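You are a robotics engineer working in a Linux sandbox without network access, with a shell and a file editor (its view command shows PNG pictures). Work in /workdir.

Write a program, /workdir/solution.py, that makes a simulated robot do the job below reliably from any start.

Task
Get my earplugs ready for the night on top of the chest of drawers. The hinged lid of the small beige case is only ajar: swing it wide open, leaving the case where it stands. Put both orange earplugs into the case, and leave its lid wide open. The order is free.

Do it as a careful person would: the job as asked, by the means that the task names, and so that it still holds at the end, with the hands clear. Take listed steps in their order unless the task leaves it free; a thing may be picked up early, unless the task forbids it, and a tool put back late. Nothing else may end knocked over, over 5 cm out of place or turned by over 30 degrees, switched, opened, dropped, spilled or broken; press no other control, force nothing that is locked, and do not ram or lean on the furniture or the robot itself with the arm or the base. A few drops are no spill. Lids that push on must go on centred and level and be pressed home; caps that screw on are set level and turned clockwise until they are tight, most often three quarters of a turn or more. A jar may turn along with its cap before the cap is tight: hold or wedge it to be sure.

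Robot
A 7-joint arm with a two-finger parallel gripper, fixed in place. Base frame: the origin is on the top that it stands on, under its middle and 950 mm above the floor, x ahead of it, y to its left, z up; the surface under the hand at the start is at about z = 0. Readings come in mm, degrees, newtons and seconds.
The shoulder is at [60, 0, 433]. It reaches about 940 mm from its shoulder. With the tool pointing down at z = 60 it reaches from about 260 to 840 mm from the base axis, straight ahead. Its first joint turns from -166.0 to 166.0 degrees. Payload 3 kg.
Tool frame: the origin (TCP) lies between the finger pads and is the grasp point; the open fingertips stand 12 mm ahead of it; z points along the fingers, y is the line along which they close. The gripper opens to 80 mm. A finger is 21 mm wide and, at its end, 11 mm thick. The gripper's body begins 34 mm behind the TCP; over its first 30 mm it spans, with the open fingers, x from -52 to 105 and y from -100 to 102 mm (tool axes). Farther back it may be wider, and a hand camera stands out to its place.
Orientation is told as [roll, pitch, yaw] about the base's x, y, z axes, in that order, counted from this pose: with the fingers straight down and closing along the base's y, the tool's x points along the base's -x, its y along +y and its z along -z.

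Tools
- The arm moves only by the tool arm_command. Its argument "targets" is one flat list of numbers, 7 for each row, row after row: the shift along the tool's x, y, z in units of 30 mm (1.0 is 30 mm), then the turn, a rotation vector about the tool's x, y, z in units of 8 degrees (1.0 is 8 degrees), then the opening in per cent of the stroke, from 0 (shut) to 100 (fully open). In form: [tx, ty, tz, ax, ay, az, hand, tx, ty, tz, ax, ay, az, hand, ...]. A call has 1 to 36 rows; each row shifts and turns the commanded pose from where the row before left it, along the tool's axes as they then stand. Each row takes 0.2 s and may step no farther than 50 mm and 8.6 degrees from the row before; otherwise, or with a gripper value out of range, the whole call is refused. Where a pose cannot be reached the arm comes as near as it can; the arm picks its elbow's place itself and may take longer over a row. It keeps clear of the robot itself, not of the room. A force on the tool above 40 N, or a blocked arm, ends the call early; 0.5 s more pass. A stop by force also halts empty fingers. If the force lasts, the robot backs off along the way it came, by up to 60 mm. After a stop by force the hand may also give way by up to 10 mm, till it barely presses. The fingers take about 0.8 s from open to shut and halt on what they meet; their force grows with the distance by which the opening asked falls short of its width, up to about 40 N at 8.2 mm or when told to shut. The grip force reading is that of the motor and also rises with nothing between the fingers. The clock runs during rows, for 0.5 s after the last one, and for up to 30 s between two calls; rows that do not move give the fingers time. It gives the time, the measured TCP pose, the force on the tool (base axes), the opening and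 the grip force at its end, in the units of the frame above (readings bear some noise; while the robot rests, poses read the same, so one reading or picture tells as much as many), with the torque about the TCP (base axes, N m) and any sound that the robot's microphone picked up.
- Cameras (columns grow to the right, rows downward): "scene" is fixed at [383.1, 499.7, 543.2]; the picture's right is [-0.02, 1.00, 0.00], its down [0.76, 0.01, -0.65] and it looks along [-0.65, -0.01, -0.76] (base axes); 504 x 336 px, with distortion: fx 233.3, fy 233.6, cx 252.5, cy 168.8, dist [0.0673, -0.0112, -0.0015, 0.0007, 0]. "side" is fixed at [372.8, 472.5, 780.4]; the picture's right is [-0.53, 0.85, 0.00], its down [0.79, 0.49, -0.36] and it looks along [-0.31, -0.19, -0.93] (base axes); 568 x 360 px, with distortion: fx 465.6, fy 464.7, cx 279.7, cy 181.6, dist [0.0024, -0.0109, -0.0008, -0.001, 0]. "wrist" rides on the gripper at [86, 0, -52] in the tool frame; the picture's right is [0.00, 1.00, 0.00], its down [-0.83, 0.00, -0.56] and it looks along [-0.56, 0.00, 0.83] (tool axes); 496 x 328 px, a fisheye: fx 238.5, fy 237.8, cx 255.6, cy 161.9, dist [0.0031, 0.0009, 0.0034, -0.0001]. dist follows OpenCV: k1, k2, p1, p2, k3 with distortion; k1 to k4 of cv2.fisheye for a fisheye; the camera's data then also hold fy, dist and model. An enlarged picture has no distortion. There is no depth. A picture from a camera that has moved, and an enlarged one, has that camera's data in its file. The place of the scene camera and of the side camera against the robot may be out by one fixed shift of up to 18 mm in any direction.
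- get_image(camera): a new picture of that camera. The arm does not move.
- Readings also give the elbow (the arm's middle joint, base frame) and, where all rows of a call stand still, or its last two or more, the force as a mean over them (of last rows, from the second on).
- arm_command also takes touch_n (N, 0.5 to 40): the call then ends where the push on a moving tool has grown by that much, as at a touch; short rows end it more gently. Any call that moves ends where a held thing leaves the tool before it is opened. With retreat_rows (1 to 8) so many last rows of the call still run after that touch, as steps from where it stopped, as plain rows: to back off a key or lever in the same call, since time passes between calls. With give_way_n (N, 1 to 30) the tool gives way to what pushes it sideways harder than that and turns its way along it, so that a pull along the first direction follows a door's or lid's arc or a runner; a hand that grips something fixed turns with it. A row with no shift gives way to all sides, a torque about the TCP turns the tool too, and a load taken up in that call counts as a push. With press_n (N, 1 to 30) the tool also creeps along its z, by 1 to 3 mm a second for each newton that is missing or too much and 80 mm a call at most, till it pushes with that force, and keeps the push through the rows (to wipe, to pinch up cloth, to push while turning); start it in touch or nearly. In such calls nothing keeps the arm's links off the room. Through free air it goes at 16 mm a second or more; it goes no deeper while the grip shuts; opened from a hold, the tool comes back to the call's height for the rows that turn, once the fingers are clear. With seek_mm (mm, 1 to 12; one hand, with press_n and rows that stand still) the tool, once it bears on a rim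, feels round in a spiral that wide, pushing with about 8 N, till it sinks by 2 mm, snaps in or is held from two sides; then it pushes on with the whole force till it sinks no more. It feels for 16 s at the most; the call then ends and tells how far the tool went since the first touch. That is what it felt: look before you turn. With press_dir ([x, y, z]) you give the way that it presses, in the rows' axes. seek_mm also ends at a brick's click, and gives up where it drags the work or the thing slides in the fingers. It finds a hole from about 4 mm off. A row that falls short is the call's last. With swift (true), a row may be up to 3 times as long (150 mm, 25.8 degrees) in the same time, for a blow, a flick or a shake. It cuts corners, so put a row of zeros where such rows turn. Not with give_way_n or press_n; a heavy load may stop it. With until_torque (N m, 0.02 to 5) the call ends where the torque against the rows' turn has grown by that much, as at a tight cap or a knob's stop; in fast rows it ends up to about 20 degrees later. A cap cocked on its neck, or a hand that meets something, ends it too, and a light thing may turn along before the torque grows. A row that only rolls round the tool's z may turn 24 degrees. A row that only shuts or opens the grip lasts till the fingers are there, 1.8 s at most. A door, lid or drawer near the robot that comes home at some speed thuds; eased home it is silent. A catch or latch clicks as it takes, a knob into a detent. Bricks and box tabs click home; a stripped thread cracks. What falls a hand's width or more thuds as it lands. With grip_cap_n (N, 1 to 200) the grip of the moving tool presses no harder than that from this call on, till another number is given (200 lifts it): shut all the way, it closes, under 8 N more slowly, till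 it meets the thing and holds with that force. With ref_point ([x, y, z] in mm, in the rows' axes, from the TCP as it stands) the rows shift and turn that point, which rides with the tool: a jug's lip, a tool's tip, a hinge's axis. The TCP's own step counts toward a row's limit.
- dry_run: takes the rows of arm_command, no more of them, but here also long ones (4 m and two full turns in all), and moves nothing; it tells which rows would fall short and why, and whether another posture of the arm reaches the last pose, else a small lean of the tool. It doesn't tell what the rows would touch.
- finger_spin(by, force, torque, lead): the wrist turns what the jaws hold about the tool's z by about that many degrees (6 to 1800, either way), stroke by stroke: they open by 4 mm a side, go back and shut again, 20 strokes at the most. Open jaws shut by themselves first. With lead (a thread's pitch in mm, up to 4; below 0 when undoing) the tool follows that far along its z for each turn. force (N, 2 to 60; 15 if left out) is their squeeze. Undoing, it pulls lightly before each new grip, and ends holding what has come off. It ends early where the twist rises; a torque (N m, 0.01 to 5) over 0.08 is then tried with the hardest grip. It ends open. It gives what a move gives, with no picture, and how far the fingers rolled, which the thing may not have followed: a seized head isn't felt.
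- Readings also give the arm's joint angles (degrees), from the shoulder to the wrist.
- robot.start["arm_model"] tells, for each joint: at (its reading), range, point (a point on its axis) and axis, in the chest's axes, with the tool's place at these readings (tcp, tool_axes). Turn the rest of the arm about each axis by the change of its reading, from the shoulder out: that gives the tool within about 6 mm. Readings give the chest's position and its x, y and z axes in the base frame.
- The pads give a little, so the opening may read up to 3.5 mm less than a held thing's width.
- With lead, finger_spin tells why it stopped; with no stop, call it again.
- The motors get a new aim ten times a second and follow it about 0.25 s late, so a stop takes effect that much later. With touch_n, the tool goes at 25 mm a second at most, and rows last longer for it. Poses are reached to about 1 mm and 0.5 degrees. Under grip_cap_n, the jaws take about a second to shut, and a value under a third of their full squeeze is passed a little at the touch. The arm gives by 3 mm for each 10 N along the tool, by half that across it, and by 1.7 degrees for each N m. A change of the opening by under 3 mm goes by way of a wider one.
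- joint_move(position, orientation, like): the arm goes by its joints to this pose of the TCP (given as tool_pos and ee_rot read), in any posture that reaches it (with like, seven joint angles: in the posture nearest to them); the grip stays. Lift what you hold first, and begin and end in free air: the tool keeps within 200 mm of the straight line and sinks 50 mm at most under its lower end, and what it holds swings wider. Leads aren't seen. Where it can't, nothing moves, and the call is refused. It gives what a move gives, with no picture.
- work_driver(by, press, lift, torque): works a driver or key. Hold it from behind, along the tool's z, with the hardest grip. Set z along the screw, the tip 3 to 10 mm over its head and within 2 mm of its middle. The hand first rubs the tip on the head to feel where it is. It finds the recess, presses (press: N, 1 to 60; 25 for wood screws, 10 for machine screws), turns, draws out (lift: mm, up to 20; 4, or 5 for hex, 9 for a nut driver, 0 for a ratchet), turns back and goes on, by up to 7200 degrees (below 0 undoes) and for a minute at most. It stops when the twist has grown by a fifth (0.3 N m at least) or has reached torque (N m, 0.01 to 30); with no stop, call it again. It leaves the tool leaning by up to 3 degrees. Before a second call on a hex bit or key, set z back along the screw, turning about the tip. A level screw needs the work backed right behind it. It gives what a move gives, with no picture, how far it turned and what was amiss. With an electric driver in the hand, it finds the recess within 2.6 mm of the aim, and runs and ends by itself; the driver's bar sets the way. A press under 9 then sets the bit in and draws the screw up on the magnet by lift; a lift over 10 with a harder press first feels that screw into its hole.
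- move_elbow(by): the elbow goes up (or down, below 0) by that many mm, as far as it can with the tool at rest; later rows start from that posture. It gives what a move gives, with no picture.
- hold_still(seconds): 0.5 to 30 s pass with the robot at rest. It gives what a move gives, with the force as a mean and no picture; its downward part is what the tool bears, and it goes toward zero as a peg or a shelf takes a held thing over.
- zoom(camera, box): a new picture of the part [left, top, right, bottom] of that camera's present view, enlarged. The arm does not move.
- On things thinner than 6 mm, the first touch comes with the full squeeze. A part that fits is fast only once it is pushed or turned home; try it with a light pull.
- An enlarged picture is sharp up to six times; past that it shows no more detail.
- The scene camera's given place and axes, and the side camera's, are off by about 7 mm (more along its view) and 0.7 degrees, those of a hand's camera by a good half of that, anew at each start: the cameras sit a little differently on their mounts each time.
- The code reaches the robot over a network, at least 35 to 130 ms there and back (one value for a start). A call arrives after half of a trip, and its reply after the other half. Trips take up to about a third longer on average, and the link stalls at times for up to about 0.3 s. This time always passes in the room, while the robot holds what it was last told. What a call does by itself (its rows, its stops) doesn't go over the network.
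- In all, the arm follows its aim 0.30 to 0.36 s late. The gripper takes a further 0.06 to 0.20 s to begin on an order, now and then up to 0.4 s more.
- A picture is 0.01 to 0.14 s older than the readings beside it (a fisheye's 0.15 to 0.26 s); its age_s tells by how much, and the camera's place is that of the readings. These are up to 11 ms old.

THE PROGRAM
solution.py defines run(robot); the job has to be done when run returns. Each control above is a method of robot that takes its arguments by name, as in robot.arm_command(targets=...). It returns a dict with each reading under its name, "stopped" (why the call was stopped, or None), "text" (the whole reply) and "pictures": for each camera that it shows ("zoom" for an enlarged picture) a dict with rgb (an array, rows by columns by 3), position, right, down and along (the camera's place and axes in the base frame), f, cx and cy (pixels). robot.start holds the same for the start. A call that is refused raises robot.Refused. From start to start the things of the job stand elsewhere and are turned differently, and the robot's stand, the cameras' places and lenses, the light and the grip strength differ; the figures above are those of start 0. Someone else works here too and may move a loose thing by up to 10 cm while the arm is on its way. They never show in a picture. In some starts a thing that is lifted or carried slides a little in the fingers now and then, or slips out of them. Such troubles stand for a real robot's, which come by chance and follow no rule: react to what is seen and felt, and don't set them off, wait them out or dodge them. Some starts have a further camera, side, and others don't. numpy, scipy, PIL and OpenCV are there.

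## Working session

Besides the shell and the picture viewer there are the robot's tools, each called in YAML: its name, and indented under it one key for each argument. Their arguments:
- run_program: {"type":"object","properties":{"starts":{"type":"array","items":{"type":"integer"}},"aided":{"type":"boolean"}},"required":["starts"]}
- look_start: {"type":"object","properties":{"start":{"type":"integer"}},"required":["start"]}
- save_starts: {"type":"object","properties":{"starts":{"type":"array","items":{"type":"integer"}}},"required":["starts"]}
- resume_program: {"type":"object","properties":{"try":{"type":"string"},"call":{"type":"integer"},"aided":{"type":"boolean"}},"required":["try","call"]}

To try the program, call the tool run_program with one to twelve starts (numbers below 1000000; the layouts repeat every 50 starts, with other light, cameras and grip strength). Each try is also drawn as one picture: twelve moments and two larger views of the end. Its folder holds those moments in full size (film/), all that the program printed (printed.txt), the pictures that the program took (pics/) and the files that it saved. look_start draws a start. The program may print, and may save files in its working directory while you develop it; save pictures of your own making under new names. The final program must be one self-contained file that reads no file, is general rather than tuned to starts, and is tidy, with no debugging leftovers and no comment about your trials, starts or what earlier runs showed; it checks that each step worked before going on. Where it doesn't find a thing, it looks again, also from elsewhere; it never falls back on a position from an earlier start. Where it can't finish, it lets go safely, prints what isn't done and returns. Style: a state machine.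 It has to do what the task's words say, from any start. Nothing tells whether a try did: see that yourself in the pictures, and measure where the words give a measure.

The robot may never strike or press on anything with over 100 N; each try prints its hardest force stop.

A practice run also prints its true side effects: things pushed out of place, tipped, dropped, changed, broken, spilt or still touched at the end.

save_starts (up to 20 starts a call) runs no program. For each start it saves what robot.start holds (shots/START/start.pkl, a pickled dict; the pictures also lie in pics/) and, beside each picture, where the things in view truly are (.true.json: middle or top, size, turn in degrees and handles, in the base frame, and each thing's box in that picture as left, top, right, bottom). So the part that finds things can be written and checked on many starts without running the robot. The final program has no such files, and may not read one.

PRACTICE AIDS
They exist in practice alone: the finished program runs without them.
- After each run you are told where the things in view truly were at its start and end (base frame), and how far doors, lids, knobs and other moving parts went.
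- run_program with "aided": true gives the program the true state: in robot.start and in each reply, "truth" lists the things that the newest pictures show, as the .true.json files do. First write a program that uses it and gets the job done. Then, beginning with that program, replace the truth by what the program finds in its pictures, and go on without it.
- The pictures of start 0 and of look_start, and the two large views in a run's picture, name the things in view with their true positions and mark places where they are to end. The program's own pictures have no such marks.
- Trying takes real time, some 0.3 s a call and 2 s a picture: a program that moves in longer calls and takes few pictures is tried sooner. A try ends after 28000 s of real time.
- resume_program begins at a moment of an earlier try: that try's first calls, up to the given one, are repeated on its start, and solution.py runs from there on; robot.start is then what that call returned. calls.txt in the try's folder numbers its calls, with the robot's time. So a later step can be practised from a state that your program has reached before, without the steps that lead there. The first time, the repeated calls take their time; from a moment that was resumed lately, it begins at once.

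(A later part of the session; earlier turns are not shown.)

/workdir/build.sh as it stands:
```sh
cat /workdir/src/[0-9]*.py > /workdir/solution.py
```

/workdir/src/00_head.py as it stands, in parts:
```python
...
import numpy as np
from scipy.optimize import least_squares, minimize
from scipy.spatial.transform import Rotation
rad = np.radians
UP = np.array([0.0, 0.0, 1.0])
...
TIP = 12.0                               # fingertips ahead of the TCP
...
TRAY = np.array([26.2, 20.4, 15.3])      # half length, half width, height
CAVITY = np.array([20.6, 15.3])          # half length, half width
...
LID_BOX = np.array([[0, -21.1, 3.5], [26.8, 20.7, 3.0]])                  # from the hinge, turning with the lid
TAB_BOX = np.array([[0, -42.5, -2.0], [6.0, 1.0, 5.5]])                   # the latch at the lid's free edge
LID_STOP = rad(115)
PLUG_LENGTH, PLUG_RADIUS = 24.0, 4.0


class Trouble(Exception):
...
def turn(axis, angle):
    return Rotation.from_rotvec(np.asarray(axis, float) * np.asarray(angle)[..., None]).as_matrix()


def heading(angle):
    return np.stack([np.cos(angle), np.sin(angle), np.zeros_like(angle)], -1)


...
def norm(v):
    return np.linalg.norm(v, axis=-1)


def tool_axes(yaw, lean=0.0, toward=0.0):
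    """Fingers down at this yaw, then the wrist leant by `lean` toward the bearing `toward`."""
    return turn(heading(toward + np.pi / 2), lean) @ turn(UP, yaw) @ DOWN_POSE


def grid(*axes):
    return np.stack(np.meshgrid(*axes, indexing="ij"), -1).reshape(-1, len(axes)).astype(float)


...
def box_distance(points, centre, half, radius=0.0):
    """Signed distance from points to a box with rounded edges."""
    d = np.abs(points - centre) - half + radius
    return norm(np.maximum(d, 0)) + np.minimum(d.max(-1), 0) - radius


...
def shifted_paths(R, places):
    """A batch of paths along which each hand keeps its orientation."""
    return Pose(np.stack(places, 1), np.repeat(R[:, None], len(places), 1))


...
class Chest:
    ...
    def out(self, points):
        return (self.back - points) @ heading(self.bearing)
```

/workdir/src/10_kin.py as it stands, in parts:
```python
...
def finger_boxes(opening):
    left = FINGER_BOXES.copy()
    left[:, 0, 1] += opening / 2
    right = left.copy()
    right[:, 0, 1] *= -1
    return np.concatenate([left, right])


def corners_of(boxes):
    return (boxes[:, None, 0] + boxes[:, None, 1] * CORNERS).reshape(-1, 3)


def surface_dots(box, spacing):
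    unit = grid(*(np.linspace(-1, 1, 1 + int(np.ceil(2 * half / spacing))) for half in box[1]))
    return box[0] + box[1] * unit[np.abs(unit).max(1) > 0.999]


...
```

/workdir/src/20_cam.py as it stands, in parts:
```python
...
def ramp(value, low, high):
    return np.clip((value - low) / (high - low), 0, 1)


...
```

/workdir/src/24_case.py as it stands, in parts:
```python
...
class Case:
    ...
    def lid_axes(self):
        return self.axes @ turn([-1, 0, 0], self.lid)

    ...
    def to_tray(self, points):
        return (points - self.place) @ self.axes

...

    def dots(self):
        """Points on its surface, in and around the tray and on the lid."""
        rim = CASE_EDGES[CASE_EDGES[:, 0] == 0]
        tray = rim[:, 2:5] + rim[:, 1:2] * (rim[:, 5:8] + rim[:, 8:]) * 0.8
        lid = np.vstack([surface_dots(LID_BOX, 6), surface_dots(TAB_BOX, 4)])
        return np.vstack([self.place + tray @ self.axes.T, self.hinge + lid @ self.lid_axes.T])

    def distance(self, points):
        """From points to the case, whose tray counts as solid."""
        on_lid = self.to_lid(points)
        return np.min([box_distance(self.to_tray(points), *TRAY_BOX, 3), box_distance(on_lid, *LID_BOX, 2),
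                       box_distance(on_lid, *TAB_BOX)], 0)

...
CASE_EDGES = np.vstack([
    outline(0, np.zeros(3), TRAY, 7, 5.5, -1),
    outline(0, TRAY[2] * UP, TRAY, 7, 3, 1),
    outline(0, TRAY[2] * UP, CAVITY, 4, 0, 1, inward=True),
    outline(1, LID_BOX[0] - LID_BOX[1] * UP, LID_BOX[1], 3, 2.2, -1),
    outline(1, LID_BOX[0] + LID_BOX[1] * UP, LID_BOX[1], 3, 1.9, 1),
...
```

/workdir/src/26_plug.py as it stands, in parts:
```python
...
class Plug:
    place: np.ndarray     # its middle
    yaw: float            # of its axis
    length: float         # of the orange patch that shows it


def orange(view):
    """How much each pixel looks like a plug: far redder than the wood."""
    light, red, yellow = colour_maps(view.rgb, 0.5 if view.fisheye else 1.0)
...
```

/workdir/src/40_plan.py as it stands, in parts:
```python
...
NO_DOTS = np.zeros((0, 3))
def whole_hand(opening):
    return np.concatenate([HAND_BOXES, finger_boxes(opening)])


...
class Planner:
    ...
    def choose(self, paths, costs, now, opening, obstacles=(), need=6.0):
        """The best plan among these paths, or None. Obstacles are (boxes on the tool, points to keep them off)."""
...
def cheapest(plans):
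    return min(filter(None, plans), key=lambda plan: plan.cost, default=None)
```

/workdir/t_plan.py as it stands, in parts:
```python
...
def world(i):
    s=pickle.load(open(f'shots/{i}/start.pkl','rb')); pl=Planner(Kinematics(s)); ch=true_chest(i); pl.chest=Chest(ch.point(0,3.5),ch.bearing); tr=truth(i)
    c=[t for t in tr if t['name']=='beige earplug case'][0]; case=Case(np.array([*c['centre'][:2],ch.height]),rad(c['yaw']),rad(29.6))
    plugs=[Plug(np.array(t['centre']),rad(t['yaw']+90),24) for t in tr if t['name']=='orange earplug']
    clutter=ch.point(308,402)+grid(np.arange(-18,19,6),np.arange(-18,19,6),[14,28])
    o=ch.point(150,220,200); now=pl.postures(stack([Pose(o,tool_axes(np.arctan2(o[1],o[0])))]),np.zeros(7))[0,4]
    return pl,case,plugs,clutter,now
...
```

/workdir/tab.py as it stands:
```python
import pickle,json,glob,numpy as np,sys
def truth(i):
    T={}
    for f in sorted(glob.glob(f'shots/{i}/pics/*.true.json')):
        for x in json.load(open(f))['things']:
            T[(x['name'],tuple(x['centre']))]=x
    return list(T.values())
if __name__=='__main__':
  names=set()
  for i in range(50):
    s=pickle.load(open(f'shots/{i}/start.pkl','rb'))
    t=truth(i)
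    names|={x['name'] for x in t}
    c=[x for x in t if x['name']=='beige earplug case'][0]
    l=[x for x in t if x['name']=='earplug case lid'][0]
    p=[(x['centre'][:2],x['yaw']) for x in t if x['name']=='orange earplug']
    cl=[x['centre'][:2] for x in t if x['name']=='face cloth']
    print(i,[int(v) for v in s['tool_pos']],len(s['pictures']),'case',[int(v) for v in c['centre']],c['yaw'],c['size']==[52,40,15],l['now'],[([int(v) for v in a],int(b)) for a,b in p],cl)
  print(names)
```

View /workdir/start0/pics/000_side.png

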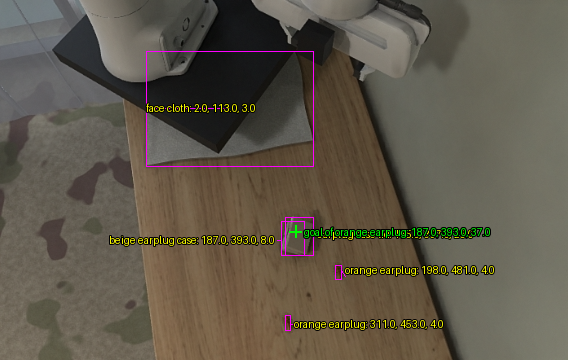

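```bash
cd /workdir && cat > src/46_carry.py <<'EOF'
# ---------------------------------------------------------------- carrying a plug

def lowest_tip(R, opening):
    """How far below the TCP the fingers reach, for each orientation."""
    return -(R[..., 2, :] @ corners_of(finger_boxes(opening)).T).min(-1)


def plan_pick(planner, now, plug, things):
    """A descent that brings the open fingertips down to either side of the plug, or None."""
    plans = []
    for opening, across, skews, extra in ((26, 0, (-30, -15, 0, 15, 30), 0), (16, 0, (0,), 15), (36, 90, (-12, 0, 12), 30)):
        flip, skew, lean, off = grid([0, np.pi], rad(skews), rad([-28, -14, 0, 14, 28]), [-6, 0, 6] if across else [-3, 0, 3]).T
        yaw = plug.yaw + rad(across) + flip + skew
        R = tool_axes(yaw, lean, yaw)
        low = plug.place + off[:, None] * heading(yaw) - (TIP - PLUG_RADIUS) * R[:, :, 2]
        low[:, 2] = plug.place[2] - PLUG_RADIUS + lowest_tip(R, opening)
        costs = extra + 35 * np.abs(skew) + 60 * np.abs(lean) + 2 * np.abs(off)
        paths = shifted_paths(R, [low + up * UP for up in (HOVER, 30, 12, 0)])
        plans.append(planner.choose(paths, costs, now, opening, [(whole_hand(opening), things)], need=4))
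        if plans[-1] and plans[-1].cost < 40:
            break
    return cheapest(plans)


def plan_drop(planner, now, case, held, width, inside):
    """A descent that brings the held plug (in the tool's frame) just over a free part of the tray, or None."""
    opening = width + 9
    yaw, lean, toward = np.vstack([grid(rad(np.arange(0, 360, 15)), [0], [0]),
                                   grid(rad(np.arange(0, 360, 15)), rad([12, 24, 36]), rad(np.arange(0, 360, 45)))]).T
    R = tool_axes(case.yaw + yaw, lean, case.yaw + toward)
    kind, spot = np.indices((len(R), 25)).reshape(2, -1)
    spots, R, lean = grid(np.linspace(-9, 9, 5), np.linspace(-6, 6, 5), [0])[spot], R[kind], lean[kind]
    axes = R @ heading(held.yaw) @ case.axes
    line = spots[:, None] + np.linspace(-0.5, 0.5, 5)[:, None] * axes[:, None] * PLUG_LENGTH
    spare = -box_distance(line[..., :2], 0, CAVITY, 3).max(1)
    sides = -box_distance((spots[:, None] + [[-0.3], [0.3]] * axes[:, None] * PLUG_LENGTH)[..., :2], 0, CAVITY).max(1) - PLUG_RADIUS
    costs = 40 * ramp(spare, 7, 0) ** 2 + 30 * ramp(sides, 5, 0) ** 2 + 30 * lean
    if len(inside):
        costs += 25 * ramp(norm(line[:, :, None, :2] - case.to_tray(inside)[:, :2]).min(-1), 7, 0).mean(1)
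    else:       # to one side, to leave room for the other plug
        costs += 10 * ramp(np.abs(np.cross(spots, axes)[:, 2]), 5.5, 0)
    low = case.place + spots @ case.axes.T - R @ held.place
    under = PLUG_RADIUS + np.abs(axes[:, 2]) * PLUG_LENGTH / 2 - (R @ held.place)[:, 2]
    low[:, 2] = case.place[2] + TRAY[2] + 2.5 + np.maximum(lowest_tip(R, opening), under)
    good = (spare > 1) & (sides > 0)
    paths = shifted_paths(R, [low + up * UP for up in (HOVER, 35, 16, 0)])[good]
    return planner.choose(paths, costs[good], now, opening, [(whole_hand(opening), case.lid_dots())], need=4)


EOF
python3 - <<'EOF'
import re
p='/workdir/src/00_head.py'; s=open(p).read()
s=s.replace("from scipy.optimize import least_squares, minimize","from scipy.optimize import least_squares")
s=s.replace("PLUG_LENGTH, PLUG_RADIUS = 24.0, 4.0\n","PLUG_LENGTH, PLUG_RADIUS = 24.0, 4.0\nHOVER = 58.0                             # above a pick or a drop, for the last look\n")
open(p,'w').write(s)
p='/workdir/src/24_case.py'; s=open(p).read()
old=s[s.index('    def dots(self):'):s.index('    def distance(self, points):')]
new='''    def lid_dots(self):
        return self.hinge + np.vstack([surface_dots(LID_BOX, 6), surface_dots(TAB_BOX, 4)]) @ self.lid_axes.T

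    def dots(self):
        """Points on its surface, in and around the tray and on the lid."""
        rim = CASE_EDGES[CASE_EDGES[:, 0] == 0]
        tray = rim[:, 2:5] + rim[:, 1:2] * (rim[:, 5:8] + rim[:, 8:]) * 0.8
        return np.vstack([self.place + tray @ self.axes.T, self.lid_dots()])

'''
s=s.replace(old,new); open(p,'w').write(s)
p='/workdir/src/26_plug.py'; s=open(p).read()
s=s.replace('''    length: float         # of the orange patch that shows it
''','''    length: float         # of the orange patch that shows it

    def dots(self):
        return self.place + grid(np.linspace(-0.5, 0.5, 5) * self.length, [-3, 3], [3]) @ turn(UP, self.yaw).T
''')
open(p,'w').write(s)
EOF
sh build.sh
cat > t_carry.py <<'EOF'
from t_plan import *
for i in map(int,sys.argv[1:]):
    pl,case,plugs,clutter,now=world(i); case.lid=LID_STOP; t=time.time(); s=f'{i} case out {pl.chest.out(case.place):.0f} |'
    inside=NO_DOTS
    for k,p in enumerate(plugs):
        p.place[2]=pl.chest.height+4
        plan=plan_pick(pl,now,p,np.vstack([clutter,case.dots(),plugs[1-k].dots()]))
        if plan:
            R=plan.path.R[0]; s+=f' out {pl.chest.out(p.place):.0f} d {norm(p.place-case.place):.0f} c {plan.cost:.0f} op {plan.opening} lean {np.degrees(np.arccos(-R[2,2])):.0f} skew {np.degrees(np.arcsin(abs(R[:,1]@heading(p.yaw)))):.0f};'
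        else: s+=' NONE;'
        plan=plan_drop(pl,plan.posture if plan else now,case,Plug(np.array([0,0,8.]),0,24),7,inside)
        if plan:
            P=plan.path[-1]; c=P.p+P.R@[0,0,8]; a=case.axes.T@P.R[:,0]
            s+=f' drop c {plan.cost:.0f} at {case.to_tray(c)} yaw {np.degrees(np.arctan2(a[1],a[0])):.0f} lean {np.degrees(np.arccos(-P.R[2,2])):.0f} |'
            inside=Plug(c,np.arctan2(P.R[1,0],P.R[0,0]),24).dots()
        else: s+=' NODROP |'
    print(s,round(time.time()-t,1),flush=True)
EOF
export OMP_NUM_THREADS=1 OPENBLAS_NUM_THREADS=1; (python3 t_carry.py $(seq 0 24) > a.txt 2>&1 & python3 t_carry.py $(seq 25 49) > b.txt 2>&1; wait); cat a.txt b.txt
```

```text
0 case out 193 | out 138 d 89 c 14 op 26 lean 0 skew 0; drop c 9 at [ 0. -6. 26.] yaw -0 lean 12 | out 238 d 138 c 1 op 26 lean 0 skew 0; drop c 19 at [ 5.  0. 22.] yaw -105 lean 0 | 5.2
1 case out 175 | out 138 d 76 c 1 op 26 lean 0 skew 0; drop c 9 at [ 0. -6. 26.] yaw -0 lean 12 | out 238 d 142 c 5 op 26 lean 0 skew 0; drop c 21 at [ 4.  0. 22.] yaw -105 lean 0 | 5.6
2 case out 173 | out 139 d 192 c 1 op 26 lean 0 skew 0; drop c 9 at [ 0. -6. 26.] yaw -180 lean 12 | out 239 d 257 c 8 op 26 lean 0 skew 0; drop c 20 at [-5. -0. 22.] yaw 105 lean 0 | 4.7
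3 case out 23 | out 138 d 184 c 2 op 26 lean 0 skew 0; drop c 29 at [-0. -6. 33.] yaw 174 lean 36 | out 238 d 296 c 1 op 26 lean 0 skew 0; drop c 44 at [-5.  3. 33.] yaw 174 lean 36 | 3.2
4 case out 158 | out 138 d 60 c 39 op 26 lean 14 skew 30; drop c 10 at [ 0. -6. 26.] yaw -0 lean 12 | out 238 d 80 c 18 op 26 lean 0 skew 15; drop c 19 at [ 4. -0. 22.] yaw 75 lean 0 | 4.9
5 case out 299 | out 139 d 196 c 1 op 26 lean 0 skew 0; drop c 22 at [ 9.  0. 26.] yaw -120 lean 12 | out 239 d 80 c 15 op 26 lean 14 skew 0; drop c 19 at [-9.  0. 28.] yaw 61 lean 24 | 6.9
6 case out 250 | out 138 d 112 c 1 op 26 lean 0 skew 0; drop c 10 at [ 0. -6. 26.] yaw 0 lean 12 | out 238 d 76 c 15 op 26 lean 0 skew 0; drop c 19 at [-5. -0. 22.] yaw -75 lean 0 | 4.8
7 case out 394 | out 138 d 311 c 1 op 26 lean 0 skew 0; drop c 9 at [-0. -6. 26.] yaw -0 lean 12 | out 239 d 284 c 17 op 26 lean 14 skew 0; drop c 21 at [-0.  3. 29.] yaw -0 lean 24 | 4.7
8 case out 314 | out 138 d 262 c 1 op 26 lean 0 skew 0; drop c 9 at [ 0. -6. 26.] yaw -0 lean 12 | out 239 d 266 c 17 op 26 lean 14 skew 0; drop c 21 at [-0.  3. 29.] yaw -0 lean 24 | 4.5
9 case out 209 | out 138 d 72 c 10 op 26 lean 0 skew 15; drop c 10 at [ 0. -6. 26.] yaw 180 lean 12 | out 238 d 81 c 1 op 26 lean 0 skew 0; drop c 19 at [-5. -0. 22.] yaw 105 lean 0 | 4.7
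10 case out 370 | out 138 d 234 c 1 op 26 lean 0 skew 0; drop c 9 at [-0. -6. 26.] yaw 180 lean 12 | out 239 d 133 c 28 op 26 lean 14 skew 15; drop c 20 at [ 0.  3. 29.] yaw -0 lean 24 | 4.6
11 case out 269 | out 138 d 173 c 1 op 26 lean 0 skew 0; drop c 9 at [ 0. -6. 26.] yaw -180 lean 12 | out 238 d 62 c 2 op 26 lean 0 skew 0; drop c 20 at [ 5.  0. 22.] yaw -105 lean 0 | 5.0
12 case out 384 | out 138 d 253 c 1 op 26 lean 0 skew 0; drop c 10 at [-0. -6. 26.] yaw -0 lean 12 | out 239 d 191 c 17 op 26 lean 14 skew 0; drop c 20 at [ 0.  3. 29.] yaw -0 lean 24 | 4.3
13 case out 414 | out 138 d 311 c 1 op 26 lean 0 skew 0; drop c 9 at [-0. -6. 26.] yaw -0 lean 12 | out 239 d 269 c 17 op 26 lean 14 skew 0; drop c 21 at [-0.  3. 29.] yaw 180 lean 24 | 4.3
14 case out 372 | out 138 d 248 c 1 op 26 lean 0 skew 0; drop c 9 at [ 0. -6. 26.] yaw -180 lean 12 | out 239 d 196 c 17 op 26 lean 14 skew 0; drop c 19 at [ 4. -0. 22.] yaw -105 lean 0 | 4.6
15 case out 145 | out 138 d 196 c 1 op 26 lean 0 skew 0; drop c 16 at [-9. -0. 22.] yaw 105 lean 0 | out 238 d 272 c 1 op 26 lean 0 skew 0; drop c 16 at [ 9.  0. 22.] yaw 105 lean 0 | 3.7
16 case out 317 | out 138 d 183 c 1 op 26 lean 0 skew 0; drop c 10 at [ 0. -6. 26.] yaw -0 lean 12 | out 238 d 127 c 1 op 26 lean 0 skew 0; drop c 19 at [-5. -0. 22.] yaw -75 lean 0 | 4.5
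17 case out 305 | out 138 d 181 c 1 op 26 lean 0 skew 0; drop c 9 at [-0. -6. 26.] yaw -0 lean 12 | out 238 d 68 c 11 op 26 lean 0 skew 15; drop c 20 at [ 0.  3. 29.] yaw 180 lean 24 | 4.0
18 case out 341 | out 138 d 211 c 1 op 26 lean 0 skew 0; drop c 8 at [ 0. -6. 26.] yaw -0 lean 12 | out 238 d 103 c 1 op 26 lean 0 skew 0; drop c 20 at [-0.  3. 29.] yaw -0 lean 24 | 4.3
19 case out 44 | out 138 d 95 c 32 op 36 lean 0 skew 90; drop c 26 at [ 9.  0. 30.] yaw 93 lean 24 | out 238 d 203 c 1 op 26 lean 0 skew 0; drop c 35 at [ 0.  0. 30.] yaw 93 lean 24 | 3.6
20 case out 222 | out 138 d 87 c 17 op 26 lean 0 skew 15; drop c 11 at [-0. -6. 26.] yaw -0 lean 12 | out 238 d 84 c 10 op 26 lean 0 skew 15; drop c 19 at [-5.  0. 22.] yaw -75 lean 0 | 4.6
21 case out 163 | out 139 d 183 c 1 op 26 lean 0 skew 0; drop c 9 at [ 0. -6. 26.] yaw 0 lean 12 | out 239 d 252 c 8 op 26 lean 0 skew 0; drop c 21 at [ 0.  3. 29.] yaw -0 lean 24 | 4.4
22 case out 233 | out 139 d 96 c 1 op 26 lean 0 skew 0; drop c 8 at [ 0. -6. 26.] yaw -180 lean 12 | out 239 d 74 c 8 op 26 lean 0 skew 0; drop c 20 at [ 0.  3. 29.] yaw -180 lean 24 | 4.3
23 case out 47 | out 138 d 134 c 2 op 26 lean 0 skew 0; drop c 23 at [ 9.  0. 25.] yaw -60 lean 12 | out 238 d 248 c 1 op 26 lean 0 skew 0; drop c 24 at [-0. -3. 25.] yaw -30 lean 12 | 3.2
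24 case out 252 | out 138 d 123 c 1 op 26 lean 0 skew 0; drop c 9 at [ 0. -6. 26.] yaw -0 lean 12 | out 238 d 107 c 1 op 26 lean 0 skew 0; drop c 20 at [-0.  3. 29.] yaw -0 lean 24 | 4.1
25 case out 349 | out 139 d 288 c 1 op 26 lean 0 skew 0; drop c 9 at [ 0. -6. 26.] yaw -180 lean 12 | out 239 d 279 c 8 op 26 lean 0 skew 0; drop c 21 at [ 0.  3. 29.] yaw 180 lean 24 | 4.8
26 case out 180 | out 138 d 151 c 4 op 26 lean 0 skew 0; drop c 13 at [ 9. -0. 22.] yaw 75 lean 0 | out 238 d 213 c 1 op 26 lean 0 skew 0; drop c 13 at [-9.  0. 22.] yaw -75 lean 0 | 4.2
27 case out 215 | out 139 d 216 c 1 op 26 lean 0 skew 0; drop c 9 at [-0. -6. 26.] yaw -0 lean 12 | out 239 d 263 c 8 op 26 lean 0 skew 0; drop c 21 at [-0.  3. 29.] yaw -0 lean 24 | 4.6
28 case out 176 | out 139 d 91 c 1 op 26 lean 0 skew 0; drop c 9 at [-0. -6. 26.] yaw 180 lean 12 | out 239 d 155 c 8 op 26 lean 0 skew 0; drop c 20 at [-0.  3. 29.] yaw 180 lean 24 | 4.6
29 case out 410 | out 138 d 276 c 1 op 26 lean 0 skew 0; drop c 9 at [ 0. -6. 26.] yaw -0 lean 12 | out 238 d 172 c 1 op 26 lean 0 skew 0; drop c 20 at [ 0.  3. 29.] yaw -0 lean 24 | 4.7
30 case out 298 | out 138 d 166 c 1 op 26 lean 0 skew 0; drop c 9 at [ 0. -6. 26.] yaw 180 lean 12 | out 239 d 122 c 17 op 26 lean 14 skew 0; drop c 20 at [ 0.  3. 29.] yaw 180 lean 24 | 5.2
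31 case out 189 | out 139 d 209 c 1 op 26 lean 0 skew 0; drop c 9 at [ 0. -6. 26.] yaw 0 lean 12 | out 239 d 267 c 8 op 26 lean 0 skew 0; drop c 20 at [ 4. -0. 22.] yaw 75 lean 0 | 5.1
32 case out 428 | out 138 d 292 c 1 op 26 lean 0 skew 0; drop c 10 at [ 0. -6. 26.] yaw -0 lean 12 | out 238 d 212 c 1 op 26 lean 0 skew 0; drop c 20 at [-4.  0. 22.] yaw -75 lean 0 | 5.5
33 case out 414 | out 138 d 340 c 1 op 26 lean 0 skew 0; drop c 9 at [ 0. -6. 26.] yaw -0 lean 12 | out 239 d 312 c 17 op 26 lean 14 skew 0; drop c 20 at [ 0.  3. 29.] yaw 180 lean 24 | 4.3
34 case out 328 | out 138 d 262 c 1 op 26 lean 0 skew 0; drop c 9 at [-0. -6. 26.] yaw 180 lean 12 | out 239 d 257 c 17 op 26 lean 14 skew 0; drop c 21 at [-0.  3. 29.] yaw -180 lean 24 | 4.3
35 case out 155 | out 138 d 90 c 1 op 26 lean 0 skew 0; drop c 10 at [-0. -6. 26.] yaw 0 lean 12 | out 238 d 170 c 1 op 26 lean 0 skew 0; drop c 20 at [-4.  0. 22.] yaw -75 lean 0 | 4.5
36 case out 346 | out 138 d 260 c 1 op 26 lean 0 skew 0; drop c 9 at [ 0. -6. 26.] yaw 0 lean 12 | out 239 d 242 c 17 op 26 lean 14 skew 0; drop c 21 at [-0.  3. 29.] yaw 0 lean 24 | 4.3
37 case out 269 | out 138 d 144 c 10 op 26 lean 0 skew 0; drop c 10 at [ 0. -6. 26.] yaw -180 lean 12 | out 238 d 126 c 5 op 26 lean 0 skew 0; drop c 21 at [-4. -0. 22.] yaw -75 lean 0 | 4.2
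38 case out 187 | out 138 d 110 c 1 op 26 lean 0 skew 0; drop c 8 at [ 0. -6. 26.] yaw -0 lean 12 | out 238 d 166 c 1 op 26 lean 0 skew 0; drop c 20 at [-0.  3. 29.] yaw -0 lean 24 | 4.0
39 case out 387 | out 139 d 316 c 1 op 26 lean 0 skew 0; drop c 9 at [ 0. -6. 26.] yaw -180 lean 12 | out 239 d 295 c 8 op 26 lean 0 skew 0; drop c 20 at [-0.  3. 29.] yaw 180 lean 24 | 4.3
40 case out 406 | out 138 d 286 c 1 op 26 lean 0 skew 0; drop c 10 at [-0. -6. 26.] yaw 0 lean 12 | out 238 d 232 c 1 op 26 lean 0 skew 0; drop c 20 at [-0.  3. 29.] yaw 0 lean 24 | 4.2
41 case out 364 | out 138 d 233 c 1 op 26 lean 0 skew 0; drop c 12 at [ 9.  0. 22.] yaw -105 lean 0 | out 238 d 125 c 1 op 26 lean 0 skew 0; drop c 11 at [-9. -0. 22.] yaw -75 lean 0 | 3.4
42 case out 76 | out 138 d 206 c 2 op 26 lean 0 skew 0; drop c 12 at [ 0. -6. 26.] yaw 180 lean 12 | out 238 d 303 c 1 op 26 lean 0 skew 0; drop c 24 at [-0.  3. 29.] yaw 180 lean 24 | 2.9
/workdir/t_carry.py:14: RuntimeWarning: invalid value encountered in arccos
  s+=f' drop c {plan.cost:.0f} at {case.to_tray(c)} yaw {np.degrees(np.arctan2(a[1],a[0])):.0f} lean {np.degrees(np.arccos(-P.R[2,2])):.0f} |'
43 case out 338 | out 138 d 249 c 1 op 26 lean 0 skew 0; drop c 9 at [-0. -6. 26.] yaw -0 lean 12 | out 239 d 232 c 17 op 26 lean 14 skew 0; drop c 19 at [-4. -0. 22.] yaw -75 lean nan | 4.5
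44 case out 160 | out 138 d 74 c 1 op 26 lean 0 skew 0; drop c 9 at [ 0. -6. 26.] yaw -0 lean 12 | out 238 d 79 c 1 op 26 lean 0 skew 0; drop c 19 at [-4. -0. 22.] yaw -75 lean 0 | 4.9
45 case out 212 | out 138 d 135 c 1 op 26 lean 0 skew 0; drop c 10 at [-0. -6. 26.] yaw -180 lean 12 | out 238 d 59 c 10 op 26 lean 0 skew 0; drop c 20 at [-4. -0. 22.] yaw 105 lean 0 | 4.9
46 case out 204 | out 138 d 66 c 5 op 26 lean 0 skew 0; drop c 9 at [ 0. -6. 26.] yaw 180 lean 12 | out 238 d 63 c 48 op 26 lean 14 skew 30; drop c 19 at [ 4. -0. 22.] yaw -105 lean 0 | 4.5
47 case out 106 | out 138 d 163 c 1 op 26 lean 0 skew 0; drop c 8 at [-0. -6. 26.] yaw -0 lean 12 | out 239 d 257 c 17 op 26 lean 14 skew 0; drop c 21 at [ 0.  3. 29.] yaw -0 lean 24 | 3.3
48 case out 42 | out 138 d 97 c 21 op 26 lean 0 skew 30; drop c 28 at [-9. -0. 30.] yaw 118 lean 24 | out 238 d 205 c 1 op 26 lean 0 skew 0; drop c 33 at [ 5. -0. 30.] yaw 118 lean 24 | 2.8
49 case out 317 | out 138 d 201 c 1 op 26 lean 0 skew 0; drop c 9 at [ 0. -6. 26.] yaw 180 lean 12 | out 238 d 85 c 1 op 26 lean 0 skew 0; drop c 20 at [ 4. -0. 22.] yaw -105 lean 0 | 4.4
```

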